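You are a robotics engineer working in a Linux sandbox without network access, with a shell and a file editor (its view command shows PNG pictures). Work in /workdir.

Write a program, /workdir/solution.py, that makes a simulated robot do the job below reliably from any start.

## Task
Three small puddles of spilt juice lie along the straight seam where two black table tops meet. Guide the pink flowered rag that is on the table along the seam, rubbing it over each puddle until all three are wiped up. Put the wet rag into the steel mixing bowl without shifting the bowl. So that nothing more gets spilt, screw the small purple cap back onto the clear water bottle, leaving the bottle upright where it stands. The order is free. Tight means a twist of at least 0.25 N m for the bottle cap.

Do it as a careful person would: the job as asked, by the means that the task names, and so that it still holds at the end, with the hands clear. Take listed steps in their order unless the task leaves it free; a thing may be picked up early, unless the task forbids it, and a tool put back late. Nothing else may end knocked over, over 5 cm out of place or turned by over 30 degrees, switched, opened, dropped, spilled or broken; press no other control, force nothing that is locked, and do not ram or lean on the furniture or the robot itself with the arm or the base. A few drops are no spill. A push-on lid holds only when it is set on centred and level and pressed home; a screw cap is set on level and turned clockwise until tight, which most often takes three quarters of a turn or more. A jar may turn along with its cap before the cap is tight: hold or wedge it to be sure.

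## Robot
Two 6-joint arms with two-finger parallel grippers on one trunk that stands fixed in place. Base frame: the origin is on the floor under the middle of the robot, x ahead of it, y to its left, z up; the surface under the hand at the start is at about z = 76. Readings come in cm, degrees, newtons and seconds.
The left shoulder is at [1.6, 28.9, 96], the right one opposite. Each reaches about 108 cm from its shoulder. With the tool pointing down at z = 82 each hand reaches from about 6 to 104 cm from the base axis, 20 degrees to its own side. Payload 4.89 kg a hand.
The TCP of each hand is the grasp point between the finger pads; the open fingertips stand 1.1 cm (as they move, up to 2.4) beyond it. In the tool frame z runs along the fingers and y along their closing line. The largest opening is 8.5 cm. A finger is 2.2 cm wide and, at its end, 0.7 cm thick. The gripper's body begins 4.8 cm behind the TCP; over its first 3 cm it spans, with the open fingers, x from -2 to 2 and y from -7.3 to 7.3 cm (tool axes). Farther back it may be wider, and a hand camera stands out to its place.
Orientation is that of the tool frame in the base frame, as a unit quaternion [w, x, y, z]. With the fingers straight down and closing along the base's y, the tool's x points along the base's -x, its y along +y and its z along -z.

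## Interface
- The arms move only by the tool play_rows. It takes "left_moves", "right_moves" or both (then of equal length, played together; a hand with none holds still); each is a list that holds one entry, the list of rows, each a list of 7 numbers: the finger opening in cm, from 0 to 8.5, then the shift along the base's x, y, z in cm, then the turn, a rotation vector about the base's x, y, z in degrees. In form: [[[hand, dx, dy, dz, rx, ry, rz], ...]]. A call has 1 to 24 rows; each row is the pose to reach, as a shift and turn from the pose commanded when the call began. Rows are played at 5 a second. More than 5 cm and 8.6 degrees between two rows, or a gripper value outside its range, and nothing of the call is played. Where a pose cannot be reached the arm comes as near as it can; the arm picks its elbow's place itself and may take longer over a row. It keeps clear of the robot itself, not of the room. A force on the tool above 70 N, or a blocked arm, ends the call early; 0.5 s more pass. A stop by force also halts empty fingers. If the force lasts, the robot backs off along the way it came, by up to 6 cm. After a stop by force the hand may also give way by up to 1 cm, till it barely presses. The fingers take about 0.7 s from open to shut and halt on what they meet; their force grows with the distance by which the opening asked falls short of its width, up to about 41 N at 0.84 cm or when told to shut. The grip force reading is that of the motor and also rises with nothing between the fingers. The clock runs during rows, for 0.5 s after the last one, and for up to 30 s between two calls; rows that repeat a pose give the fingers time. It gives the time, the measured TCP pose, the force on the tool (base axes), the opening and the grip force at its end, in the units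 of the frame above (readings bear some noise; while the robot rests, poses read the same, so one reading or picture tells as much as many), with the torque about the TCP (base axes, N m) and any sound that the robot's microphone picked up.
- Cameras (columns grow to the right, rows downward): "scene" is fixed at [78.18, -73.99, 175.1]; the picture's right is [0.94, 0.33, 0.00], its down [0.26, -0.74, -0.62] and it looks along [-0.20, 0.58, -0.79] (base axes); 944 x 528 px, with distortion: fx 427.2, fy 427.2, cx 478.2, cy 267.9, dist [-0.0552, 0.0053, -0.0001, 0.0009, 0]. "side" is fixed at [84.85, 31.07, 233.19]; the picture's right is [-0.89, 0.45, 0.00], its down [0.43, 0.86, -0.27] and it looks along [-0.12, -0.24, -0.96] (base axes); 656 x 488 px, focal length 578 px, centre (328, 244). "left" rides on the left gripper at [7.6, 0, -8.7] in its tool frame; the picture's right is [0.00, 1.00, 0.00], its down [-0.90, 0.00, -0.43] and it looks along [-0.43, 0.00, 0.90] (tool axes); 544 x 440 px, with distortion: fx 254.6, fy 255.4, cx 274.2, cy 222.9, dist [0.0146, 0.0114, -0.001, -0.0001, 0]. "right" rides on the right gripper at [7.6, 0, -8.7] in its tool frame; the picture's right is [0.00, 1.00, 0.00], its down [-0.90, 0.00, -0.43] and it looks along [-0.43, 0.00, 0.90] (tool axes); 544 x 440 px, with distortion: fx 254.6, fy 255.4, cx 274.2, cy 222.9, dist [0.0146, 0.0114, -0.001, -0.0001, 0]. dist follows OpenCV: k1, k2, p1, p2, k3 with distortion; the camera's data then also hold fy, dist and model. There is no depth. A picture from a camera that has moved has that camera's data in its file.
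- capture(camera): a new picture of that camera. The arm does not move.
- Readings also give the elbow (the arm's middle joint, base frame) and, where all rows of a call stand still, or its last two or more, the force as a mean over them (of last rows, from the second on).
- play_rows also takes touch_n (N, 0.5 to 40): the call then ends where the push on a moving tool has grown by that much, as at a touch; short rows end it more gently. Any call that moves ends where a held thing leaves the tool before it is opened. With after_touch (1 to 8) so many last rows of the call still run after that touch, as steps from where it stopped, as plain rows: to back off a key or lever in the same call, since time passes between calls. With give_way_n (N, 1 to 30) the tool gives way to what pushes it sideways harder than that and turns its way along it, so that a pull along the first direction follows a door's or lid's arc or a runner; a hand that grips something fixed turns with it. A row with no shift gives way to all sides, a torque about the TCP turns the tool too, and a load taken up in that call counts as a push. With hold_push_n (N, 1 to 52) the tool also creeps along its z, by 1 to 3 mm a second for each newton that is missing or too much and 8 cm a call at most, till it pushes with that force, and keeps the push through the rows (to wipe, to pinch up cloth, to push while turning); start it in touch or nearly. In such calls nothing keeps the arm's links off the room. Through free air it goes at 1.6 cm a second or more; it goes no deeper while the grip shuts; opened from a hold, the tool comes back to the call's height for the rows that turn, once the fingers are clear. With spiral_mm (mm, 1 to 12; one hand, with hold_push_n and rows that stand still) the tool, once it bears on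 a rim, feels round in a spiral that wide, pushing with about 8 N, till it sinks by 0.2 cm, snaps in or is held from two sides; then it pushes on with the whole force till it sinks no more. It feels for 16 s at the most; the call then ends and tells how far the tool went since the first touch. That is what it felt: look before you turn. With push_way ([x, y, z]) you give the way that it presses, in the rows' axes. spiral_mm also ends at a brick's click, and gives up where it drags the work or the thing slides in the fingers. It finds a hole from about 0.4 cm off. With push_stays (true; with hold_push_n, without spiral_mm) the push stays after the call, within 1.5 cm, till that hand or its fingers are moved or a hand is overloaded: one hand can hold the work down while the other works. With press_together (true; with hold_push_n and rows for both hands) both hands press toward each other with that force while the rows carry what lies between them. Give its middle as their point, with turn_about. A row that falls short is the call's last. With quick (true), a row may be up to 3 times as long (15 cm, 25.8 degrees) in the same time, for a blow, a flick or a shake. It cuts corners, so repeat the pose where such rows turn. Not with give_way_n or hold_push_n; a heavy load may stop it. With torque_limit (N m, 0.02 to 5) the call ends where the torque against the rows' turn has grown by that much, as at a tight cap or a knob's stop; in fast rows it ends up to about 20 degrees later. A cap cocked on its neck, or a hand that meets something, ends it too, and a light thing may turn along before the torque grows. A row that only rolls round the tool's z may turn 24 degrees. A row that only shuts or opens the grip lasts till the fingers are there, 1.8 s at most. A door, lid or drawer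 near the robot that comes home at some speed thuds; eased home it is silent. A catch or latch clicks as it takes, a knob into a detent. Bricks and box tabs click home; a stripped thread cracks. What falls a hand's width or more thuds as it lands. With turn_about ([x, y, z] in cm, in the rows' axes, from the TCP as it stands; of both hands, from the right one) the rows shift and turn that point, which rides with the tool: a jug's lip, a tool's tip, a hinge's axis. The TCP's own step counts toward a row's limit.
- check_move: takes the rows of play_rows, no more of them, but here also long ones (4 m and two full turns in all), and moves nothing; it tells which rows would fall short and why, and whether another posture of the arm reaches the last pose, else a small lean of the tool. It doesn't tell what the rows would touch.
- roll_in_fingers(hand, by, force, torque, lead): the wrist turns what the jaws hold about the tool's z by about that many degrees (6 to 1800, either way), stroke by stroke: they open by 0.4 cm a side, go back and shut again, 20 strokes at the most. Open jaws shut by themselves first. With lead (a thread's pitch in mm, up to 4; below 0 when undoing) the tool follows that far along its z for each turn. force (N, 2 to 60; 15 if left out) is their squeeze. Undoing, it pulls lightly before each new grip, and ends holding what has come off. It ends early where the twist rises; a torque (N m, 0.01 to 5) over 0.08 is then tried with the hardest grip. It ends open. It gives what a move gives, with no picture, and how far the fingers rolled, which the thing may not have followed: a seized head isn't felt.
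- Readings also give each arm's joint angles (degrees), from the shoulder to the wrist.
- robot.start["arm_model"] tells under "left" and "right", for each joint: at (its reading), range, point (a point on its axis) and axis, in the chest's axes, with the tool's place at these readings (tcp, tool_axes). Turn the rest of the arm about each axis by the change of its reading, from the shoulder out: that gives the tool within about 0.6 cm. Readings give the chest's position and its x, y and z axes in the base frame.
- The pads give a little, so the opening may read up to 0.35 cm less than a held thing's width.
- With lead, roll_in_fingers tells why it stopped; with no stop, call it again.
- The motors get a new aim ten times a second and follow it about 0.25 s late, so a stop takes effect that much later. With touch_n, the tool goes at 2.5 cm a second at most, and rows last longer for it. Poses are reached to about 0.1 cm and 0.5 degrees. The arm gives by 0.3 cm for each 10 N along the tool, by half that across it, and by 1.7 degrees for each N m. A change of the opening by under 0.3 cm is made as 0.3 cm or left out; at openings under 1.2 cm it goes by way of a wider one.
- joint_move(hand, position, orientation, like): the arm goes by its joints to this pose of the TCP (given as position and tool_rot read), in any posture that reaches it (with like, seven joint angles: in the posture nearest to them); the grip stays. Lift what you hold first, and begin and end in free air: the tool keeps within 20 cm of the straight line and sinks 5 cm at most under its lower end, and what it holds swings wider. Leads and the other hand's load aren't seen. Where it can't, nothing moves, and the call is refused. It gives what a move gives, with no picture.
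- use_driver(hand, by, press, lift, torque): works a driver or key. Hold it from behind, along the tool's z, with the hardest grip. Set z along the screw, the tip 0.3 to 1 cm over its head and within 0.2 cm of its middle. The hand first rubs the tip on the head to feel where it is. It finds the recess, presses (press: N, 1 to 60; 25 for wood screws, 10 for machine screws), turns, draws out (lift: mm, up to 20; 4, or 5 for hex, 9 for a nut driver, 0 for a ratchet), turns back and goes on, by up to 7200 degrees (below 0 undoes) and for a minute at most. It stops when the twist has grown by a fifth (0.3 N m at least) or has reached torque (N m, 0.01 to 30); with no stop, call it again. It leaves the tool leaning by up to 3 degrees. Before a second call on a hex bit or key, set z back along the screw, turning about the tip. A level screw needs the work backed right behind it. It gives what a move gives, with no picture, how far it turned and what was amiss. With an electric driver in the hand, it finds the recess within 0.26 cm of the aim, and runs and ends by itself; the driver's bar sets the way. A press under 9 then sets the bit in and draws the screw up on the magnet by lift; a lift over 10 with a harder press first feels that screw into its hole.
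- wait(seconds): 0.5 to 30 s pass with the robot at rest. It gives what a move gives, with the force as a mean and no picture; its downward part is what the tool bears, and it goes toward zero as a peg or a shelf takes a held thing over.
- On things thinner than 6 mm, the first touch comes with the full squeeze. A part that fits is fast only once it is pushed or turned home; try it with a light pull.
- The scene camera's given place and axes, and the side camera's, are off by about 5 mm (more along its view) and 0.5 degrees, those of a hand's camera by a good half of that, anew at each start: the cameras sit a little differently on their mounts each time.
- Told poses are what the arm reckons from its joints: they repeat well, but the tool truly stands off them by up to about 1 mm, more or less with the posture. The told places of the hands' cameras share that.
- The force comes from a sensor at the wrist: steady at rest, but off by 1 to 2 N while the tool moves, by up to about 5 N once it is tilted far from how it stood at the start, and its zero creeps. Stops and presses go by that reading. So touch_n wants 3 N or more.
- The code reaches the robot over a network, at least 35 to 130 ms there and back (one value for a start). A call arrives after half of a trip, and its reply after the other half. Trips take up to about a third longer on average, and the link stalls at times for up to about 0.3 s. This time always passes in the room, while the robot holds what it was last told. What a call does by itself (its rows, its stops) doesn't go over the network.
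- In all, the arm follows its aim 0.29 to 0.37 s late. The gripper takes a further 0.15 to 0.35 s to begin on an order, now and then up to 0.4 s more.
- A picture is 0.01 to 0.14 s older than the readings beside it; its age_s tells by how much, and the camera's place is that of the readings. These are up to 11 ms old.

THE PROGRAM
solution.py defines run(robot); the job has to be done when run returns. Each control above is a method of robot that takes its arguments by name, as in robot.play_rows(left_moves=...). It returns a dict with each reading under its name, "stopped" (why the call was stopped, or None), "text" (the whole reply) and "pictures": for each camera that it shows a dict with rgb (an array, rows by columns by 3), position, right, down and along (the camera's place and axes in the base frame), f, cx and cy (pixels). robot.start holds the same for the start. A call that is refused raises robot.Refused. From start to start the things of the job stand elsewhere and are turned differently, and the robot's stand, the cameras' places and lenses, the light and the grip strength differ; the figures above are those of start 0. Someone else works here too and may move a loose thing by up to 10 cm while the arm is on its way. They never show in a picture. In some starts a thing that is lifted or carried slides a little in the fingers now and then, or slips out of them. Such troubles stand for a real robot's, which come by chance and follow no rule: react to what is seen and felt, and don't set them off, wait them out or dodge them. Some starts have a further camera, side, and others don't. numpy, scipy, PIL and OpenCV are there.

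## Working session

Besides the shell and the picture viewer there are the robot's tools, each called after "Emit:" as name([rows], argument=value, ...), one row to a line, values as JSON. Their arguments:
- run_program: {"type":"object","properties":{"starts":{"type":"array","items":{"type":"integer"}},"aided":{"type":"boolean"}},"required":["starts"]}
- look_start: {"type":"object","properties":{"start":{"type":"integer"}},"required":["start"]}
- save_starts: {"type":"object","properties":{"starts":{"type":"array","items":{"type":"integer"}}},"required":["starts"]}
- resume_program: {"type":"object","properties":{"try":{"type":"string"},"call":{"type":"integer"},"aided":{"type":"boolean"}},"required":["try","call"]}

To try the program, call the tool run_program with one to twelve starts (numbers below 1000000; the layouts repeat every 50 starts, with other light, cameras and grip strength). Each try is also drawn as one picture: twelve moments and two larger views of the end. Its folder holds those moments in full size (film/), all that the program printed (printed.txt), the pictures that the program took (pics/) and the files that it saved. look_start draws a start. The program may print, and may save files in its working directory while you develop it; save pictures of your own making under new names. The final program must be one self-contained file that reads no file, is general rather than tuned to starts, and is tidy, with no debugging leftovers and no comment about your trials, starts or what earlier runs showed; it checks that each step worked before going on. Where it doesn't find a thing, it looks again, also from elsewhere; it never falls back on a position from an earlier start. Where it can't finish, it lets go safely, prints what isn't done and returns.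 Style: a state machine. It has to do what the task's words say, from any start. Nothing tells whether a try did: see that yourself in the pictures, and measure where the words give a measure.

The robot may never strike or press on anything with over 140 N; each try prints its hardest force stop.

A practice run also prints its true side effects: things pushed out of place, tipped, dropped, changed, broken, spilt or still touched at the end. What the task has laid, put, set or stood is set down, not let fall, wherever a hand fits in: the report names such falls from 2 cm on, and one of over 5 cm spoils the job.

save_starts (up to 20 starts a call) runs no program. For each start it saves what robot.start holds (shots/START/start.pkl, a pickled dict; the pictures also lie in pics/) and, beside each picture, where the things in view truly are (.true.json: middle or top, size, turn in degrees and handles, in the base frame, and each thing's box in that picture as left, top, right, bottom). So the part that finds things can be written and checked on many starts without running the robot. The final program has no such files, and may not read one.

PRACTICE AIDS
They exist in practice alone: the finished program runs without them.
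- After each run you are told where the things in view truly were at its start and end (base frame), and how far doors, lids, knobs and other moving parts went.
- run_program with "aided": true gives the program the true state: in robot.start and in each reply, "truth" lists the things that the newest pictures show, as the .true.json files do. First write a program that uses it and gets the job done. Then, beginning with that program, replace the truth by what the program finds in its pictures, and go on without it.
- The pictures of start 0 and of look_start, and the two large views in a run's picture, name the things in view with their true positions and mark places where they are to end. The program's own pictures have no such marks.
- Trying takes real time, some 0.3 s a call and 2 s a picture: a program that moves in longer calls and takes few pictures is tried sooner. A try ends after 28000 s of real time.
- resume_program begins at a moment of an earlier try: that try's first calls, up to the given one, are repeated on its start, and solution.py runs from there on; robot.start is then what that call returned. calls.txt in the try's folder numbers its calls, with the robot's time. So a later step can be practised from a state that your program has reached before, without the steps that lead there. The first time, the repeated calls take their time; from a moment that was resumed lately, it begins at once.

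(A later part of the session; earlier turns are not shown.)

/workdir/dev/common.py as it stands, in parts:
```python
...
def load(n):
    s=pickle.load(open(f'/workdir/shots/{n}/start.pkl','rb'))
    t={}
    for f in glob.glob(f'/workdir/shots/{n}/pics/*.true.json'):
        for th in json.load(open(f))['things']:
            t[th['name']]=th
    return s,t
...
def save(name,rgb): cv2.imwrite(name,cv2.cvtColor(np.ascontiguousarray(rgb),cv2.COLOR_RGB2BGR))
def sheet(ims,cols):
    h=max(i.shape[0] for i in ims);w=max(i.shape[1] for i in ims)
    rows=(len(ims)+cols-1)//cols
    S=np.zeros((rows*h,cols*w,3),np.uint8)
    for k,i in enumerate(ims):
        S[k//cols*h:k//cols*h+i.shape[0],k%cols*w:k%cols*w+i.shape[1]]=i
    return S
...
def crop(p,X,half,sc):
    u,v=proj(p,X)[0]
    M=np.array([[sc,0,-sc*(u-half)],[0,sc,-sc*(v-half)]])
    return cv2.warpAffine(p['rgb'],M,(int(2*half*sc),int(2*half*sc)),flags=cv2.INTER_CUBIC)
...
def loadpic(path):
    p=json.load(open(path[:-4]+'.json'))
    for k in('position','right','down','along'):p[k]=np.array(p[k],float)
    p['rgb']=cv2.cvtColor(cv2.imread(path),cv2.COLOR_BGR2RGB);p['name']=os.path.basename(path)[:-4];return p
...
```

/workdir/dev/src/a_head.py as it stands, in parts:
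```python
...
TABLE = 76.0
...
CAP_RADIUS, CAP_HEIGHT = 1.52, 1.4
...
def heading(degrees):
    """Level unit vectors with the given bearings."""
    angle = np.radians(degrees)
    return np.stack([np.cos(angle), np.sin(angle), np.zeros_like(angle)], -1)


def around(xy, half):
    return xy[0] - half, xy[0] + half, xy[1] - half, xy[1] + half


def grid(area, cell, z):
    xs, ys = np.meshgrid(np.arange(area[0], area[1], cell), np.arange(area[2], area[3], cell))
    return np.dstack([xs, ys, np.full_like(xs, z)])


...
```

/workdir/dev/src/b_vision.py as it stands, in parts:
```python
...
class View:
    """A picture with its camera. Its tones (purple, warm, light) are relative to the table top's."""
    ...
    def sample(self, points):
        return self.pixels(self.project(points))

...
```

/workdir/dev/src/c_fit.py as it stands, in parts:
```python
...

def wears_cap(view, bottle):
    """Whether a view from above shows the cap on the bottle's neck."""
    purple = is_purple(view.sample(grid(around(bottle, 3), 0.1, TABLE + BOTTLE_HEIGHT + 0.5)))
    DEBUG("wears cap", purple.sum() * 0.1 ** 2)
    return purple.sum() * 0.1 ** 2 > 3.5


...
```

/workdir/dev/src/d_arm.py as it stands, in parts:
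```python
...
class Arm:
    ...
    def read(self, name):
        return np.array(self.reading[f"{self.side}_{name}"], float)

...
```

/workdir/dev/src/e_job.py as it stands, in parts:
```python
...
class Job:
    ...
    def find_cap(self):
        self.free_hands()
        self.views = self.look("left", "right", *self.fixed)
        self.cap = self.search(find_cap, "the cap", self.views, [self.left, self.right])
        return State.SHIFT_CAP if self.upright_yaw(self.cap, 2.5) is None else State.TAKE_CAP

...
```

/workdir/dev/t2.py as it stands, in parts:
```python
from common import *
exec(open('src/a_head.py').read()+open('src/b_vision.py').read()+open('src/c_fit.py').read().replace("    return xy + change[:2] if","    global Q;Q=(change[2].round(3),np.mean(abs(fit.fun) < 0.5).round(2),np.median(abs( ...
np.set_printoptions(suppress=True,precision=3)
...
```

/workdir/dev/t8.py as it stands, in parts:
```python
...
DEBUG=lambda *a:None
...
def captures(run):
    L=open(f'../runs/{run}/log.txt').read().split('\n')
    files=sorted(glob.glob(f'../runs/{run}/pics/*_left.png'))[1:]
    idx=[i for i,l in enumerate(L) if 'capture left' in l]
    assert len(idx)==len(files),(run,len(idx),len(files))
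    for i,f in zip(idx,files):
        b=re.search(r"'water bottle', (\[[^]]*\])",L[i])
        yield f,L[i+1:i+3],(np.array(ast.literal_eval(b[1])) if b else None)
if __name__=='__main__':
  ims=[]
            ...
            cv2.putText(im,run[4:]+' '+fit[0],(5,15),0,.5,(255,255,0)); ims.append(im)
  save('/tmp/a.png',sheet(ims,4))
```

Emit:
run_program(starts=[20,21,22,23,24,25,27,28], aided=true)

```text
start 20: the program ran to its end; ended at 45 s after 31 calls; force stops 0; side effects: none; picture: runs/026_start20/film.png
truly, at the start (base frame, cm): spare flowered rag middle [86.3, -47.1, 76.7], its own corners [[87.7, -32.9, 76.1], [80.5, -47.9, 76.2], [84.2, -60.9, 76.2], [89.5, -45.6, 78.5]], 41% lying open; steel mixing bowl middle [50.8, -17.7, 82.2], turned -92.0 degrees; water bottle middle [82.2, 36.1, 87.8], turned 38.0 degrees; bucket lid middle [50.6, 45.3, 103.8], turned 90.0 degrees; bottle cap middle [52.0, 17.0, 76.7], turned 90.0 degrees
truly, at the end (base frame, cm): spare flowered rag middle [86.3, -47.1, 76.7], its own corners [[87.7, -32.9, 76.1], [80.5, -47.9, 76.2], [84.2, -60.9, 76.2], [89.5, -45.6, 78.5]], 41% lying open; steel mixing bowl middle [50.8, -17.7, 82.2], turned -92.0 degrees; water bottle middle [82.2, 36.1, 87.8], turned 38.0 degrees; bucket lid middle [50.6, 45.3, 103.8], turned 90.0 degrees; carton lid middle [81.9, 54.6, 103.3], turned to -0.0 degrees (shut 0.0, open 115.0); decorating set carton middle [81.9, 54.8, 98.5], turned 90.0 degrees; berry filling pail lid middle [70.3, 55.2, 93.6], turned 82.0 degrees; birthday candle pack middle [71.7, 15.8, 76.9], turned 90.0 degrees; glaze pail lid middle [89.2, 54.5, 93.6], turned 32.0 degrees; red bucket middle [50.6, 45.3, 88.8], turned 90.0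 degrees; bottle cap middle [66.1, 47.2, 76.7], turned -128.0 degrees; torn wrapper middle [77.1, 6.3, 76.0], its own corners [[79.1, 2.7, 76.0], [77.9, 10.4, 76.0], [75.1, 10.0, 76.1], [76.3, 2.3, 76.0]], 100% lying open; berry filling pail middle [70.3, 55.2, 84.6], turned 82.0 degrees; glaze pail middle [89.2, 54.5, 84.6], turned 32.0 degrees
truly, parts that move: carton lid turns from 0 (shut) to 115 (open) degrees: -0 at the start, -0 to -0 on the way, -0 at the end

start 21: the program crashed; ended at 61 s after 42 calls; force stops 0; side effects: bottle/cap tipped; bottle/cap is still touched; picture: runs/026_start21/film.png
truly, at the start (base frame, cm): spare flowered rag middle [96.3, -42.1, 76.7], its own corners [[97.7, -27.9, 76.1], [90.5, -42.9, 76.2], [94.2, -55.9, 76.2], [99.5, -40.6, 78.5]], 41% lying open; steel mixing bowl middle [56.6, -2.1, 82.2], turned -164.0 degrees; water bottle middle [92.2, 41.1, 87.8], turned 38.0 degrees; bucket lid middle [60.6, 50.3, 103.8], turned 90.0 degrees; bottle cap middle [62.0, 22.0, 76.7], turned 90.0 degrees; red bucket middle [60.6, 50.3, 88.8], turned 90.0 degrees
truly, at the end (base frame, cm): spare flowered rag middle [96.3, -42.1, 76.7], its own corners [[97.7, -27.9, 76.1], [90.5, -42.9, 76.2], [94.2, -55.9, 76.2], [99.5, -40.6, 78.5]], 41% lying open; steel mixing bowl middle [56.6, -2.1, 82.2], turned -164.0 degrees; water bottle middle [92.2, 41.1, 87.8], turned 38.0 degrees; bottle cap middle [82.6, 36.7, 100.9], turned -38.0 degrees; carton lid middle [91.9, 59.6, 103.3], turned to -0.0 degrees (shut 0.0, open 115.0); bucket lid middle [60.6, 50.4, 103.8], turned 90.0 degrees; berry filling pail lid middle [80.3, 60.2, 93.6], turned 82.0 degrees; decorating set carton middle [91.9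, 59.8, 98.5], turned 90.0 degrees; icing crumb middle [82.7, 39.5, 76.1], turned 175.0 degrees; icing crumb middle [81.6, 43.0, 76.1], turned 150.0 degrees; icing crumb middle [90.0, 38.1, 76.1], turned -160.0 degrees; birthday candle pack middle [81.7, 20.8, 76.9], turned 90.0 degrees; red bucket middle [60.6, 50.4, 88.8], turned 90.0 degrees; berry filling pail middle [80.3, 60.2, 84.6], turned 82.0 degrees; glaze pail middle [99.2, 59.5, 84.6], turned 32.0 degrees; torn wrapper middle [87.1, 11.3, 76.0], its own corners [[89.1, 7.7, 76.0], [87.9, 15.4, 76.0], [85.1, 15.0, 76.1], [86.3, 7.3, 76.0]], 100% lying open
truly, parts that move: carton lid turns from 0 (shut) to 115 (open) degrees: -0 at the start, -0 to -0 on the way, -0 at the end
Traceback (most recent call last):
  File "solution.py", line 1322, in run
    j.run()
    ~~~~~^^
  File "solution.py", line 1303, in _run
    self.send(arm,goal,pointing(90 if kind!='rise' else 45))
    ~~~~~~~~~^^^^^^^^^^^^^^^^^^^^^^^^^^^^^^^^^^^^^^^^^^^^^^^
  File "solution.py", line 724, in send
    arm.travel(position, rotation, self.obstacles, step, lowest)
    ~~~~~~~~~~^^^^^^^^^^^^^^^^^^^^^^^^^^^^^^^^^^^^^^^^^^^^^^^^^^
  File "solution.py", line 625, in travel
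    self.fly(place, tool, step)
    ~~~~~~~~^^^^^^^^^^^^^^^^^^^
  File "solution.py", line 578, in fly
    raise Stuck(f"the {self.side} arm is held up")
<run_path>.Stuck: the left arm is held up

start 22: the program ran to its end; ended at 89 s after 63 calls; force stops 0; side effects: bottle/cap tipped; bottle/cap on the floor; picture: runs/026_start22/film.png
truly, at the start (base frame, cm): spare flowered rag middle [91.3, -37.1, 76.7], its own corners [[92.7, -22.9, 76.1], [85.5, -37.9, 76.2], [89.2, -50.9, 76.2], [94.5, -35.6, 78.5]], 41% lying open; steel mixing bowl middle [69.0, -6.4, 82.2], turned -77.0 degrees; water bottle middle [87.2, 46.1, 87.8], turned 38.0 degrees; bucket lid middle [55.6, 55.3, 103.8], turned 90.0 degrees; bottle cap middle [57.0, 27.0, 76.7], turned 90.0 degrees
truly, at the end (base frame, cm): spare flowered rag middle [91.3, -37.1, 76.7], its own corners [[92.7, -22.9, 76.1], [85.5, -37.9, 76.2], [89.2, -50.9, 76.2], [94.5, -35.6, 78.5]], 41% lying open; steel mixing bowl middle [69.0, -6.4, 82.2], turned -77.0 degrees; water bottle middle [87.2, 46.1, 87.8], turned 38.0 degrees; bucket lid middle [55.6, 55.3, 103.8], turned 90.0 degrees; red bucket middle [55.6, 55.3, 88.8], turned 90.0 degrees
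truly, parts that move: carton lid turns from 0 (shut) to 115 (open) degrees: -0 at the start, -0 to -0 on the way, -0 at the end

start 23: the program crashed; ended at 109 s after 72 calls; force stops 0; side effects: bottle/cap tipped; bottle/cap is still touched; bottle/cap was dropped, not set down; picture: runs/026_start23/film.png
truly, at the start (base frame, cm): spare flowered rag middle [86.3, -42.1, 76.7], its own corners [[87.7, -27.9, 76.1], [80.5, -42.9, 76.2], [84.2, -55.9, 76.2], [89.5, -40.6, 78.5]], 41% lying open; steel mixing bowl middle [57.3, -11.3, 82.2], turned 13.0 degrees; water bottle middle [82.2, 41.1, 87.8], turned 38.0 degrees; bucket lid middle [50.6, 50.3, 103.8], turned 90.0 degrees; bottle cap middle [52.0, 22.0, 76.7], turned 90.0 degrees; red bucket middle [50.6, 50.3, 88.8], turned 90.0 degrees
truly, at the end (base frame, cm): spare flowered rag middle [86.3, -42.1, 76.7], its own corners [[87.7, -27.9, 76.1], [80.5, -42.9, 76.2], [84.2, -55.9, 76.2], [89.5, -40.6, 78.5]], 41% lying open; steel mixing bowl middle [57.3, -11.3, 82.2], turned 13.0 degrees; water bottle middle [82.2, 41.1, 87.8], turned 38.0 degrees; bottle cap middle [62.7, 25.1, 102.1], turned 87.0 degrees; bucket lid middle [50.6, 50.3, 103.8], turned 90.0 degrees; birthday candle pack middle [71.8, 20.8, 76.9], turned 90.0 degrees; red bucket middle [50.6, 50.3, 88.8], turned 90.0 degrees; torn wrapper middle [77.1, 11.3, 76.0], its own corners [[79.1, 7.7, 76.0], [77.9, 15.4, 76.0], [75.1, 15.0, 76.1], [76.3, 7.3, 76.0]], 100% lying open; berry filling pail lid middle [70.3, 60.2, 93.6], turned 82.0 degrees; carton lid middle [81.9, 59.6, 103.3], turned to -0.0 degrees (shut 0.0, open 115.0); decorating set carton middle [81.9, 59.8, 98.5], turned 90.0 degrees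; berry filling pail middle [70.3, 60.2, 84.6], turned 82.0 degrees
truly, parts that move: carton lid turns from 0 (shut) to 115 (open) degrees: -0 at the start, -0 to -0 on the way, -0 at the end
Traceback (most recent call last):
  File "solution.py", line 1322, in run
    j.run()
    ~~~~~^^
  File "solution.py", line 1303, in _run
    self.send(arm,goal,pointing(90 if kind!='rise' else 45))
    ~~~~~~~~~^^^^^^^^^^^^^^^^^^^^^^^^^^^^^^^^^^^^^^^^^^^^^^^
  File "solution.py", line 724, in send
    arm.travel(position, rotation, self.obstacles, step, lowest)
    ~~~~~~~~~~^^^^^^^^^^^^^^^^^^^^^^^^^^^^^^^^^^^^^^^^^^^^^^^^^^
  File "solution.py", line 625, in travel
    self.fly(place, tool, step)
    ~~~~~~~~^^^^^^^^^^^^^^^^^^^
  File "solution.py", line 578, in fly
    raise Stuck(f"the {self.side} arm is held up")
<run_path>.Stuck: the left arm is held up

start 24: the program ran to its end; ended at 46 s after 33 calls; force stops 0; side effects: none; picture: runs/026_start24/film.png
truly, at the start (base frame, cm): spare flowered rag middle [91.3, -47.1, 76.7], its own corners [[92.7, -32.9, 76.1], [85.5, -47.9, 76.2], [89.2, -60.9, 76.2], [94.5, -45.6, 78.5]], 41% lying open; steel mixing bowl middle [58.6, -11.6, 82.2], turned 180.0 degrees; water bottle middle [87.2, 36.1, 87.8], turned 38.0 degrees; bucket lid middle [55.6, 45.3, 103.8], turned 90.0 degrees; bottle cap middle [57.0, 17.0, 76.7], turned 90.0 degrees; birthday candle pack middle [76.7, 15.8, 76.9], turned 90.0 degrees; red bucket middle [55.6, 45.3, 88.8], turned 90.0 degrees
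truly, at the end (base frame, cm): spare flowered rag middle [91.3, -47.1, 76.7], its own corners [[92.7, -32.9, 76.1], [85.5, -47.9, 76.2], [89.2, -60.9, 76.2], [94.5, -45.6, 78.5]], 41% lying open; steel mixing bowl middle [58.6, -11.6, 82.2], turned 180.0 degrees; water bottle middle [87.2, 36.1, 87.8], turned 38.0 degrees; carton lid middle [86.9, 54.6, 103.3], turned to -0.0 degrees (shut 0.0, open 115.0); decorating set carton middle [86.9, 54.8, 98.5], turned 90.0 degrees; glaze pail lid middle [94.2, 54.5, 93.6], turned 32.0 degrees; berry filling pail lid middle [75.3, 55.2, 93.6], turned 82.0 degrees; glaze pail middle [94.2, 54.5, 84.6], turned 32.0 degrees; berry filling pail middle [75.3, 55.2, 84.6], turned 82.0 degrees; bucket lid middle [55.6, 45.3, 103.8], turned 90.0 degrees; bottle cap middle [84.1, 56.2, 76.7], turned -113.0 degrees; birthday candle pack middle [76.7, 15.8, 76.9], turned 90.0 degrees; red bucket middle [55.6, 45.3, 88.8], turned 90.0 degrees; torn wrapper middle [82.1, 6.3, 76.0], its own corners [[84.1, 2.7, 76.0], [82.9, 10.4, 76.0], [80.1, 10.0, 76.1], [81.3, 2.3, 76.0]], 100% lying open
truly, parts that move: carton lid turns from 0 (shut) to 115 (open) degrees: -0 at the start, -0 to -0 on the way, -0 at the end

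start 25: the program crashed; ended at 144 s after 114 calls; force stops 0; side effects: bottle/cap tipped; picture: runs/026_start25/film.png
truly, at the start (base frame, cm): spare flowered rag middle [96.3, -47.1, 76.7], its own corners [[97.7, -32.9, 76.1], [90.5, -47.9, 76.2], [94.2, -60.9, 76.2], [99.5, -45.6, 78.5]], 41% lying open; steel mixing bowl middle [56.5, -15.0, 82.2], turned 179.0 degrees; water bottle middle [92.2, 36.1, 87.8], turned 38.0 degrees; bucket lid middle [60.6, 45.3, 103.8], turned 90.0 degrees; bottle cap middle [62.0, 17.0, 76.7], turned 90.0 degrees; red bucket middle [60.6, 45.3, 88.8], turned 90.0 degrees
truly, at the end (base frame, cm): spare flowered rag middle [96.3, -47.1, 76.7], its own corners [[97.7, -32.9, 76.1], [90.5, -47.9, 76.2], [94.2, -60.9, 76.2], [99.5, -45.6, 78.5]], 41% lying open; steel mixing bowl middle [56.5, -15.0, 82.2], turned 179.0 degrees; water bottle middle [92.2, 36.1, 87.8], turned 38.0 degrees; bucket lid middle [60.6, 45.3, 103.8], turned 90.0 degrees; bottle cap middle [70.6, 14.1, 76.7], turned 42.0 degrees; red bucket middle [60.6, 45.3, 88.8], turned 90.0 degrees; birthday candle pack middle [82.0, 15.8, 76.9], turned 90.0 degrees; torn wrapper middle [87.1, 6.3, 76.0], its own corners [[89.1, 2.7, 76.0], [87.9, 10.4, 76.0], [85.1, 10.0, 76.1], [86.3, 2.3, 76.0]], 100% lying open; berry filling pail lid middle [80.3, 55.2, 93.6], turned 82.0 degrees
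truly, parts that move: carton lid turns from 0 (shut) to 115 (open) degrees: -0 at the start, -0 to -0 on the way, -0 at the end
Traceback (most recent call last):
  File "solution.py", line 1322, in run
    j.run()
    ~~~~~^^
  File "solution.py", line 1292, in _run
    self.send(arm,at(c,TABLE+1)-7*tool[:,2],tool); t=_truth(self,arm.side) or t
    ~~~~~~~~~^^^^^^^^^^^^^^^^^^^^^^^^^^^^^^^^^^^^
  File "solution.py", line 724, in send
    arm.travel(position, rotation, self.obstacles, step, lowest)
    ~~~~~~~~~~^^^^^^^^^^^^^^^^^^^^^^^^^^^^^^^^^^^^^^^^^^^^^^^^^^
  File "solution.py", line 625, in travel
    self.fly(place, tool, step)
    ~~~~~~~~^^^^^^^^^^^^^^^^^^^
  File "solution.py", line 578, in fly
    raise Stuck(f"the {self.side} arm is held up")
<run_path>.Stuck: the left arm is held up

start 27: the program crashed; ended at 44 s after 32 calls; force stops 0; side effects: none; picture: runs/026_start27/film.png
truly, at the start (base frame, cm): spare flowered rag middle [91.3, -37.1, 76.7], its own corners [[92.7, -22.9, 76.1], [85.5, -37.9, 76.2], [89.2, -50.9, 76.2], [94.5, -35.6, 78.5]], 41% lying open; steel mixing bowl middle [64.0, -9.9, 82.2], turned 90.0 degrees; water bottle middle [87.2, 46.1, 87.8], turned 38.0 degrees
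truly, at the end (base frame, cm): spare flowered rag middle [91.3, -37.1, 76.7], its own corners [[92.7, -22.9, 76.1], [85.5, -37.9, 76.2], [89.2, -50.9, 76.2], [94.5, -35.6, 78.5]], 41% lying open; steel mixing bowl middle [64.0, -9.9, 82.2], turned 90.0 degrees; water bottle middle [87.2, 46.1, 87.8], turned 38.0 degrees; birthday candle pack middle [76.7, 25.8, 76.9], turned 90.0 degrees; bottle cap middle [73.4, 14.1, 76.7], turned 108.0 degrees; torn wrapper middle [82.1, 16.3, 76.0], its own corners [[84.1, 12.7, 76.0], [82.9, 20.4, 76.0], [80.1, 20.0, 76.1], [81.3, 12.3, 76.0]], 100% lying open; bucket lid middle [55.6, 55.3, 103.8], turned 90.0 degrees; red bucket middle [55.6, 55.3, 88.8], turned 90.0 degrees; tape dispenser middle [101.9, 9.9, 81.1], turned 124.0 degrees; berry filling pail lid middle [75.3, 65.2, 93.6], turned 82.0 degrees; carton lid middle [86.9, 64.6, 103.3], turned to -0.0 degrees (shut 0.0, open 115.0); decorating set carton middle [86.9, 64.8, 98.5], turned 90.0 degrees
truly, parts that move: carton lid turns from 0 (shut) to 115 (open) degrees: -0 at the start, -0 to -0 on the way, -0 at the end; glaze pail handle turns from 0 (shut) to 236 (open) degrees: -0 at the start, -0 to -0 on the way, -0 at the end
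Traceback (most recent call last):
  File "solution.py", line 1322, in run
    j.run()
    ~~~~~^^
  File "solution.py", line 1291, in _run
    self.send(arm,at(c,TABLE+27),tool)
    ~~~~~~~~~^^^^^^^^^^^^^^^^^^^^^^^^^
  File "solution.py", line 724, in send
    arm.travel(position, rotation, self.obstacles, step, lowest)
    ~~~~~~~~~~^^^^^^^^^^^^^^^^^^^^^^^^^^^^^^^^^^^^^^^^^^^^^^^^^^
  File "solution.py", line 625, in travel
    self.fly(place, tool, step)
    ~~~~~~~~^^^^^^^^^^^^^^^^^^^
  File "solution.py", line 578, in fly
    raise Stuck(f"the {self.side} arm is held up")
<run_path>.Stuck: the left arm is held up

start 28: the program crashed; ended at 93 s after 59 calls; force stops 0; side effects: bottle/cap tipped; bottle/cap is still touched; bottle/cap was dropped, not set down; picture: runs/026_start28/film.png
truly, at the start (base frame, cm): spare flowered rag middle [96.3, -42.1, 76.7], its own corners [[97.7, -27.9, 76.1], [90.5, -42.9, 76.2], [94.2, -55.9, 76.2], [99.5, -40.6, 78.5]], 41% lying open; steel mixing bowl middle [59.2, -1.2, 82.2], turned 164.0 degrees; water bottle middle [92.2, 41.1, 87.8], turned 38.0 degrees; bucket lid middle [60.6, 50.3, 103.8], turned 90.0 degrees; bottle cap middle [62.0, 22.0, 76.7], turned 90.0 degrees
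truly, at the end (base frame, cm): spare flowered rag middle [96.3, -42.1, 76.7], its own corners [[97.7, -27.9, 76.1], [90.5, -42.9, 76.2], [94.2, -55.9, 76.2], [99.5, -40.6, 78.5]], 41% lying open; steel mixing bowl middle [59.2, -1.2, 82.2], turned 164.0 degrees; water bottle middle [92.2, 41.1, 87.8], turned 38.0 degrees; bottle cap middle [81.7, 34.7, 101.7], turned 33.0 degrees; bucket lid middle [60.6, 50.3, 103.8], turned 90.0 degrees; carton lid middle [91.9, 59.6, 103.3], turned to -0.0 degrees (shut 0.0, open 115.0); icing crumb middle [82.7, 39.5, 76.1], turned 175.0 degrees; berry filling pail lid middle [80.3, 60.2, 93.6], turned 82.0 degrees; decorating set carton middle [91.9, 59.8, 98.5], turned 90.0 degrees; icing crumb middle [81.6, 43.0, 76.1], turned 150.0 degrees; icing crumb middle [90.0, 38.1, 76.1], turned -160.0 degrees; birthday candle pack middle [81.7, 20.8, 76.9], turned 90.0 degrees; red bucket middle [60.6, 50.3, 88.8], turned 90.0 degrees; berry filling pail middle [80.3, 60.2, 84.6], turned 82.0 degrees; torn wrapper middle [87.1, 11.3, 76.0], its own corners [[89.1, 7.7, 76.0], [87.9, 15.4, 76.0], [85.1, 15.0, 76.1], [86.3, 7.3, 76.0]], 100% lying open; glaze pail middle [99.2, 59.5, 84.6], turned 32.0 degrees
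truly, parts that move: carton lid turns from 0 (shut) to 115 (open) degrees: -0 at the start, -0 to -0 on the way, -0 at the end
Traceback (most recent call last):
  File "solution.py", line 1322, in run
    j.run()
    ~~~~~^^
  File "solution.py", line 1303, in _run
    self.send(arm,goal,pointing(90 if kind!='rise' else 45))
    ~~~~~~~~~^^^^^^^^^^^^^^^^^^^^^^^^^^^^^^^^^^^^^^^^^^^^^^^
  File "solution.py", line 724, in send
    arm.travel(position, rotation, self.obstacles, step, lowest)
    ~~~~~~~~~~^^^^^^^^^^^^^^^^^^^^^^^^^^^^^^^^^^^^^^^^^^^^^^^^^^
  File "solution.py", line 625, in travel
    self.fly(place, tool, step)
    ~~~~~~~~^^^^^^^^^^^^^^^^^^^
  File "solution.py", line 578, in fly
    raise Stuck(f"the {self.side} arm is held up")
<run_path>.Stuck: the left arm is held up
```

```bash
cd /workdir/runs; grep -E '^(DROP|WIDTH.* 90 |WIDTH neck|NOGRIP)' 026_*/log.txt | sed 's/np.float64//g; s/026_start//; s,/log.txt,,; s/array//'
```

```text
20:DROP across [ 72.8  27.1 107. ] -> ([66.1, 47.2, 76.7], 0, 'dist', (21.2), 'bowl', (66.8), 'bottle', ([-16.4,  11.2]))
20:NOGRIP
21:DROP rise [ 68.9  21.8 102.5] -> ([74.5, 32.1, 76.7], 180, 'dist', (11.8), 'bowl', (38.5), 'bottle', ([-18. ,  -9.9]))
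22:DROP rise [66.1 23.7 95.6] -> None
23:DROP across [ 72.9  33.4 107. ] -> ([74.0, 22.2, 78.4], 0, 'dist', (11.2), 'bowl', (37.5), 'bottle', ([ -7.5, -18.8]))
23:DROP rise [ 57.5  22.4 104.2] -> ([58.1, 22.9, 76.7], 180, 'dist', (0.8), 'bowl', (34.1), 'bottle', ([-23.4, -18.1]))
23:DROP rise [ 58.9  22.4 104.4] -> ([59.9, 23.2, 76.7], 180, 'dist', (1.3), 'bowl', (34.5), 'bottle', ([-21.6, -17.8]))
24:DROP neck [ 87.2  35.7 102.9] -> ([84.1, 56.2, 76.7], 0, 'dist', (20.7), 'bowl', (72.6), 'bottle', ([-2.9, 19.7]))
24:NOGRIP
25:DROP rise [69.1 12.7 95.4] -> ([70.4, 14.2, 76.7], 180, 'dist', (2.0), 'bowl', (32.7), 'bottle', ([-22.1, -22.3]))
27:DROP across [ 70.7  31.4 107. ] -> ([73.4, 14.1, 76.7], 0, 'dist', (17.6), 'bowl', (25.6), 'bottle', ([-14.1, -32.4]))
28:DROP rise [70.  20.3 93.2] -> ([68.5, 17.1, 76.7], 180, 'dist', (3.5), 'bowl', (20.5), 'bottle', ([-24. , -24.4]))
28:DROP rise [ 69.7  19.8 104.2] -> ([74.1, 29.5, 77.6], 90, 'dist', (10.6), 'bowl', (34.1), 'bottle', ([-18.4, -12. ]))
28:WIDTH 1.4 90 -90 52.0
```

```bash
cd /workdir/runs; for s in 21 23 25 27 28; do echo "#### $s"; grep -v capture 026_start$s/log.txt | tail -7 | sed 's/np.float64//g' | cut -c1-420; done; tail -5 026_start27/calls.txt | cut -c1-300
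```

```text
#### 21
[29] 52.4 l 12x[5.2, -0.01, -0.0, -4.49, 0.0, 0.0, 0.0] {'touch_n': 3} -> [74.53, 30.97, 78.26] yaw -90.1 lean [-0.0, 40.4] F [0.2, 2.7, 1.7] T [-0.38, 0.04, 0.05] w 5.26 g 0.1 STOP stopped in row 8 (left hand): the force on the tool changed by as much as was asked; the commanded pose now li
[30] 53.3 l 1x[5.2, 0.0, 0.0, 0.4, 0.0, 0.0, 0.0]  -> [74.52, 30.97, 78.63] yaw -90.1 lean [-0.0, 40.4] F [0.4, 2.6, 0.3] T [-0.28, 0.05, 0.03] w 5.26 g 0.1 
[31] 55.4 l 4x[0.0, 0.0, 0.0, 0.0, 0.0, 0.0, 0.0]  -> [74.52, 30.97, 78.66] yaw -90.1 lean [-0.0, 40.4] F [1.1, 2.3, 0.5] T [-0.22, 0.1, 0.08] w 3.02 g 33.4 
WIDTH 3.02 180 -90 35.0
routes [-inf, -inf, -inf, -inf]
[32] 57.7 l 6x[0.0, 0.0, 0.0, 24.34, 0.0, 0.0, 0.0]  -> [74.49, 31.02, 103.0] yaw -90.2 lean [-0.2, 40.4] F [0.9, 2.1, 0.1] T [-0.2, 0.09, 0.04] w 3.02 g 33.8 
[33] 60.6 l 23x[0.0, 17.79, 11.44, -0.1, -0.38, 68.59, -166.33]  -> [82.24, 35.9, 102.97] yaw -178.0 lean [21.4, 24.2] F [0.4, 1.9, 0.5] T [-0.25, 0.07, -0.06] w 3.02 g 33.5  left hand out of reach, approached as far as the arm can: row 11 (row 11: joint 6 at its end (1 is at the shoulder); short by 0.9 cm and 8.0 degrees)
#### 23
[51] 100.8 l 12x[5.2, 0.08, -0.06, -4.49, 0.0, 0.0, 0.0] {'touch_n': 3} -> [59.95, 22.34, 79.26] yaw -90.0 lean [0.1, 28.3] F [-1.2, 1.1, 1.8] T [-0.27, -0.16, -0.11] w 5.2 g 0.1 STOP stopped in row 6 (left hand): the force on the tool changed by as much as was asked; the commanded pose now li
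[52] 101.7 l 1x[5.2, 0.0, 0.0, 0.4, 0.0, 0.0, 0.0]  -> [59.88, 22.45, 79.67] yaw -90.1 lean [0.0, 28.2] F [-0.5, 1.4, 0.8] T [-0.23, -0.09, -0.04] w 5.2 g 0.0 
[53] 103.8 l 4x[0.0, 0.0, 0.0, 0.0, 0.0, 0.0, 0.0]  -> [59.88, 22.45, 79.68] yaw -90.1 lean [0.0, 28.2] F [-0.8, 1.4, 0.7] T [-0.21, -0.12, -0.06] w 2.91 g 28.9 
WIDTH 2.91 180 -90 179.0
routes [-inf, -inf, -inf, -inf]
[54] 105.8 l 6x[0.0, 0.0, 0.0, 23.32, 0.0, 0.0, 0.0]  -> [59.87, 22.4, 103.0] yaw -90.1 lean [0.0, 28.2] F [-0.6, 1.2, 0.8] T [-0.21, -0.09, -0.05] w 2.91 g 28.3 
[55] 109.1 l 23x[0.0, 5.27, 4.02, 4.0, 0.0, 45.82, -173.99]  -> [62.61, 24.28, 105.06] yaw 173.6 lean [14.7, 13.6] F [-1.0, -0.1, -0.9] T [0.07, -0.2, -0.04] w 2.91 g 28.5  left hand out of reach, approached as far as the arm can: row 13 (row 13: joint 6 at its end (1 is at the shoulder); short by 0.5 cm and 9.0 degrees)
#### 25
routes [(29.6)]
routes [-inf, -inf, -inf, -inf]
[86] 137.5 l 1x[5.2, 0.0, 0.0, 2.95, 0.0, 0.0, 0.0]  -> [70.74, 13.43, 102.92] yaw -75.3 lean [-4.9, 18.8] F [0.1, 0.0, 0.1] T [-0.01, -0.02, 0.02] w 5.21 g 0.0 
[87] 141.3 l 23x[5.2, -0.14, 0.67, 0.08, -15.65, 59.1, -168.98]  -> [70.62, 13.7, 103.06] yaw 166.1 lean [-4.8, 19.2] F [-0.1, 0.3, 0.0] T [-0.03, -0.04, 0.02] w 5.21 g 0.1  left hand out of reach, approached as far as the arm can: row 16 (row 16: joint 6 at its end (1 is at the shoulder); short by 0.2 cm and 5.0 degrees)
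[88] 142.2 l 8x[5.2, -0.02, 0.4, -0.06, -5.39, 20.07, -55.92]  -> [70.54, 13.64, 103.06] yaw 166.1 lean [-4.8, 19.2] F [0.1, 0.3, -0.1] T [-0.03, 0.0, 0.04] w 5.21 g 0.1  left hand out of reach, approached as far as the arm can: row 1 (row 1: joint 6 at its end (1 is at the shoulder); short by 0.1 cm and 7.0 degrees)
routes [-inf, (7.2)]
[89] 143.8 l 10x[5.2, -38.45, 16.9, 4.94, -8.05, -18.31, 0.0]  -> [59.85, 18.16, 104.38] yaw 166.7 lean [-0.3, 17.7] F [0.3, -0.1, -0.2] T [0.03, 0.02, 0.02] w 5.21 g 0.1  left hand out of reach, approached as far as the arm can: row 3 (row 3: joint 6 at its end (1 is at the shoulder); short by 1.1 cm and 1.0 degrees)
#### 27
[22] 32.8 l 5x[0.0, 13.93, 4.95, 4.02, -19.28, 5.11, 29.91]  -> [70.66, 31.46, 107.04] yaw 89.8 lean [0.1, 0.2] F [-0.2, -0.1, -0.4] T [0.01, -0.04, -0.01] w 3.09 g 32.0 
[23] 34.5 l 3x[3.8, 0.0, 0.0, 0.0, 0.0, 0.0, 0.0]  -> [70.67, 31.48, 107.0] yaw 90.2 lean [0.1, 0.2] F [-0.4, -0.1, 0.0] T [0.01, -0.08, -0.01] w 3.75 g 0.1  heard: thud
[24] 41.0 l 4x[5.2, 0.0, 0.0, 0.0, 0.0, 0.0, 0.0]  -> [70.67, 31.48, 107.0] yaw 90.2 lean [0.1, 0.2] F [-0.6, -0.3, -0.1] T [0.04, -0.09, -0.02] w 5.16 g 0.1 
DROP across [ 70.7  31.4 107. ] -> ([73.4, 14.1, 76.7], 0, 'dist', (17.6), 'bowl', (25.6), 'bottle', array([-14.1, -32.4]))
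routes [(38.6)]
routes [-inf, -inf, -inf, -inf]
[25] 44.3 l 23x[5.2, 2.73, -17.38, -4.0, -0.13, -0.38, 179.84]  -> [71.96, 23.76, 105.12] yaw 171.2 lean [-0.0, -0.3] F [0.1, 0.3, 0.2] T [-0.04, 0.02, 0.0] w 5.16 g 0.1  left hand out of reach, approached as far as the arm can: row 11 (row 11: joint 6 at its end (1 is at the shoulder); short by 0.6 cm and 5.0 degrees)
#### 28
[42] 84.9 l 12x[5.2, 0.03, -0.05, -4.44, 0.0, 0.0, 0.0] {'touch_n': 3} -> [74.16, 28.35, 78.26] yaw -89.9 lean [0.3, 40.4] F [0.3, -0.2, 3.3] T [-0.24, 0.12, 0.1] w 5.28 g 0.4 STOP stopped in row 11 (left hand): the force on the tool changed by as much as was asked; the commanded pose now l
[43] 85.8 l 1x[5.2, 0.0, 0.0, 0.4, 0.0, 0.0, 0.0]  -> [74.13, 28.39, 78.65] yaw -89.9 lean [0.4, 40.4] F [1.2, -0.1, 1.9] T [-0.17, 0.13, 0.15] w 5.28 g 0.1 
[44] 87.9 l 4x[0.0, 0.0, 0.0, 0.0, 0.0, 0.0, 0.0]  -> [74.14, 28.31, 78.78] yaw -89.9 lean [0.4, 40.4] F [0.6, -1.1, 4.9] T [-0.2, 0.09, 0.09] w 1.4 g 23.9 
WIDTH 1.4 90 -90 52.0
routes [-inf, -inf, -inf, -inf]
[45] 90.1 l 6x[0.0, 0.0, 0.0, 24.22, 0.0, 0.0, 0.0]  -> [74.11, 28.37, 102.9] yaw -90.0 lean [0.3, 40.4] F [0.5, 0.6, 1.4] T [-0.19, 0.06, 0.07] w 1.4 g 23.5 
[46] 93.0 l 23x[0.0, 17.92, 13.63, 0.0, 0.38, 68.59, -166.33]  -> [82.07, 34.32, 102.86] yaw -179.1 lean [21.5, 23.9] F [0.9, -0.8, 0.7] T [0.03, 0.14, 0.1] w 1.4 g 23.5  left hand out of reach, approached as far as the arm can: row 11 (row 11: joint 6 at its end (1 is at the shoulder); short by 0.9 cm and 7.0 degrees)
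28 34.5 s play_rows
29 39.1 s wait
30 41.0 s play_rows
31 41.2 s capture
32 44.3 s play_rows
```

```bash
cd /workdir/dev; cat > t15.py <<'P'
from t8 import *
SAMP=[]
for d in sorted(glob.glob('../runs/026_*')):
    L=open(d+'/log.txt').read().split('\n')
    files=sorted(glob.glob(d+'/pics/*_left.png')+glob.glob(d+'/pics/*_right.png'))
    P=[(f,json.load(open(f[:-4]+'.json'))) for f in files]
    for l in L:
        m=re.match(r"CLOSE (\[[^]]*\]) (\S+) (\S+) (\w+) \[(.*)\]",l)
        if m:
            c=np.array(ast.literal_eval(m[1])); pos=np.array([float(x) for x in m[5].split()])
            k=[i for i,(f,j) in enumerate(P) if m[4] in f and abs(np.linalg.norm(np.array(j['position'])-pos)-11.55)<.15 and np.linalg.norm(np.array(j['position'])-c)<20]
            if k: SAMP.append((d[-7:],c,float(m[2]),float(m[3]),loadpic(P[k[0]][0]),loadpic(P[k[0]+1][0]) if k[0]+1<len(P) else None))
if __name__=='__main__':
    ims=[]
    for n,c,yaw,tilt,p,q in SAMP:
        for r,half in ((p,40),(q,60)):
            if r is None: continue
            im=crop(r,c,half,80/half).copy(); cv2.putText(im,f'{n[-2:]} t{tilt:.0f}',(3,12),0,.45,(255,255,0)); ims.append(im)
    save('/tmp/a.png',sheet(ims,8))
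P
python3 t15.py
```

```text
(no output)
```

View /tmp/a.png

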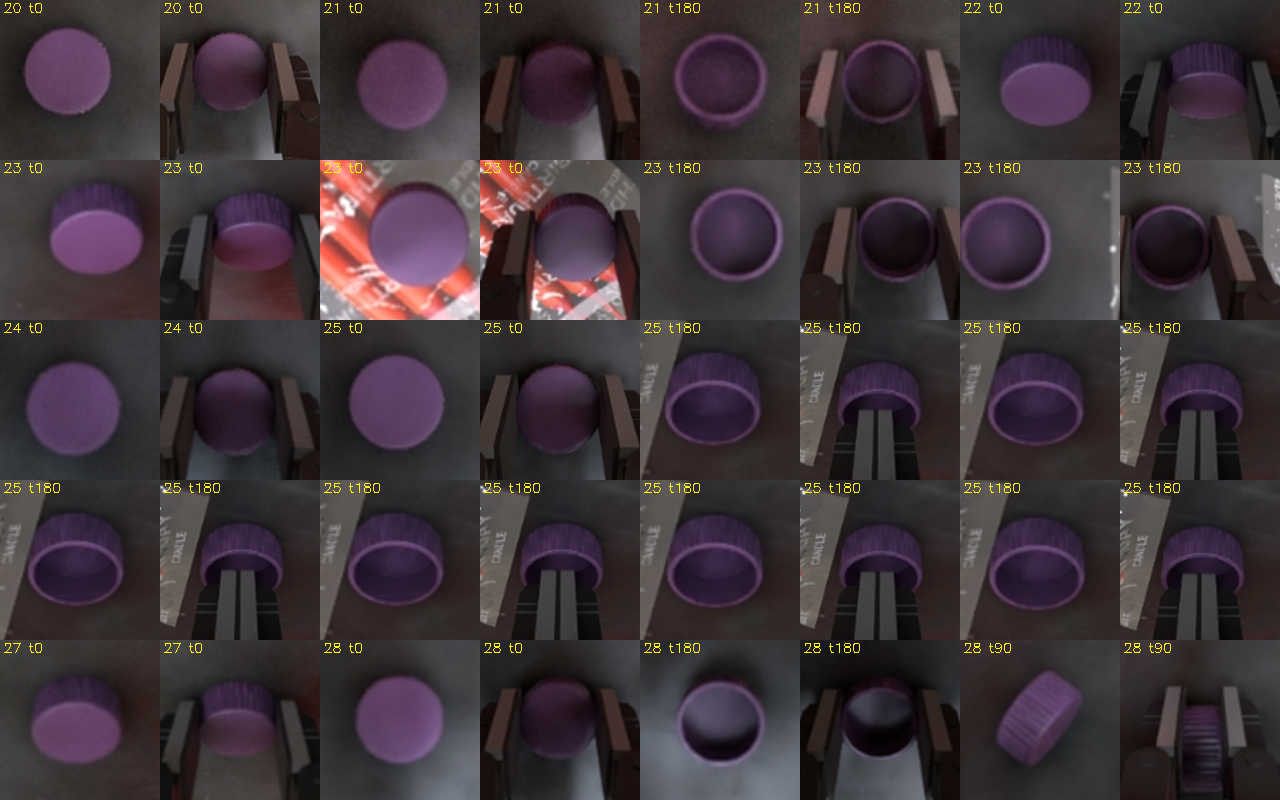

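```bash
cd /workdir/dev; python3 - <<'P'
def sub(path, old, new, count=1):
    s=open(path).read()
    assert s.count(old)>=1,(path,old)
    s=s.replace(old,new,count); open(path,'w').write(s)
sub('src/c_fit.py','''def wears_cap(''','''def lies_upturned(view, cap):
    """Whether a close view shows the cap's mouth, a thin bright ring round a darker inside, in place of its top."""
    middles = grid(around(cap, 0.6), 0.04, TABLE + CAP_HEIGHT).reshape(-1, 1, 3)
    ring, inside = (view.sample(middles + radius * heading(np.arange(0, 360, 10)))[..., 2]
                    for radius in (CAP_RADIUS - 0.08, CAP_RADIUS - 0.35))
    DEBUG("upturned", np.percentile(np.nan_to_num(ring - inside), 35, axis=1).max())
    return np.percentile(np.nan_to_num(ring - inside), 35, axis=1).max() > 0.13


def wears_cap(''')
P
cat > t16.py <<'P'
from t15 import *
import t8
last=[]; t8.DEBUG=lambda *a:last.append(a)
def show(n,c,tilt,p):
    v=View(p); seen=find_cap([v])
    lies_upturned(v,seen if seen is not None else c[:2])
    lean=np.degrees(np.arccos(-np.array(p['along'])[2]))
    print(n,'tilt',tilt,'z',c[2],'look',round(lean),'seen',None if seen is None else (seen-c[:2]).round(2),'ring',round(float(last[-1][1]),3))
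for n,c,yaw,tilt,p,q in SAMP: show(n,c,tilt,p)
for k,tilt in ((64,0),(67,0),(70,0),(83,180),(85,180),(89,180)):
    p=loadpic(f'../runs/022_start12/pics/{k:03d}_left.png'); c=find_cap([View(p)])
    if c is not None and p['position'][2]<100: show(f'022 {k}',np.r_[c,76.7],tilt,p)
for run in sorted(os.path.basename(d) for d in glob.glob('../runs/023_*')+glob.glob('../runs/015_*')):
    for f in sorted(glob.glob(f'../runs/{run}/pics/*_left.png')+glob.glob(f'../runs/{run}/pics/*_right.png')):
        j=json.load(open(f[:-4]+'.json'))
        if 88<j['position'][2]<96:
            p=loadpic(f); c=find_cap([View(p)])
            if c is None: print(f,'NONE'); continue
            lies_upturned(View(p),c); print(round(float(last[-1][1]),2),end=' ')
P
python3 t16.py
```

```text
start20 tilt 0.0 z 76.7 look 5 seen [-0.47  0.33] ring 0.02
start21 tilt 0.0 z 76.7 look 6 seen [ 0.02 -0.09] ring 0.042
start21 tilt 180.0 z 76.7 look 19 seen [-0.03  0.02] ring 0.5
start22 tilt 0.0 z 76.7 look 45 seen [-0.16  0.23] ring -0.001
start23 tilt 0.0 z 76.7 look 45 seen None ring 0.007
start23 tilt 0.0 z 78.4 look 15 seen None ring 0.091
start23 tilt 180.0 z 76.7 look 4 seen [0.54 0.18] ring 0.415
start23 tilt 180.0 z 76.7 look 4 seen [-1.26 -0.12] ring 0.415
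start24 tilt 0.0 z 76.7 look 4 seen [-0.19 -0.3 ] ring 0.011
start25 tilt 0.0 z 76.7 look 5 seen [-0.16 -0.05] ring 0.012
start25 tilt 180.0 z 76.7 look 46 seen [0.21 0.13] ring 0.414
start25 tilt 180.0 z 76.7 look 46 seen [0.11 0.13] ring 0.414
start25 tilt 180.0 z 76.7 look 46 seen [0.11 0.13] ring 0.414
start25 tilt 180.0 z 76.7 look 46 seen [0.11 0.13] ring 0.414
start25 tilt 180.0 z 76.7 look 46 seen [0.11 0.23] ring 0.414
start25 tilt 180.0 z 76.7 look 46 seen [0.01 0.33] ring 0.414
start27 tilt 0.0 z 76.7 look 46 seen [ 0.05 -0.01] ring -0.006
start28 tilt 0.0 z 76.7 look 5 seen [-0.05  0.07] ring 0.04
start28 tilt 180.0 z 76.7 look 16 seen [0.09 0.09] ring 0.298
start28 tilt 90.0 z 77.6 look 19 seen [-0.1   0.42] ring 0.022
022 70 tilt 0 z 76.7 look 32 seen [0. 0.] ring 0.021
0.01 0.0 0.0 0.03 0.01 0.02 0.01 0.02 0.01 0.01 -0.01 0.01 0.01 0.02 0.01 0.01 0.0 0.01 0.01 ../runs/015_start38/pics/047_left.png NONE
0.03 0.02 0.02 0.0 0.02 0.01 0.02 0.0 0.01 0.0 0.02 0.01 0.01 0.0 0.02 0.02 0.01 0.01 0.03 0.01 0.01 0.01 0.01 0.03 0.02 0.01 0.02 0.0 0.01 0.02 -0.0 
```

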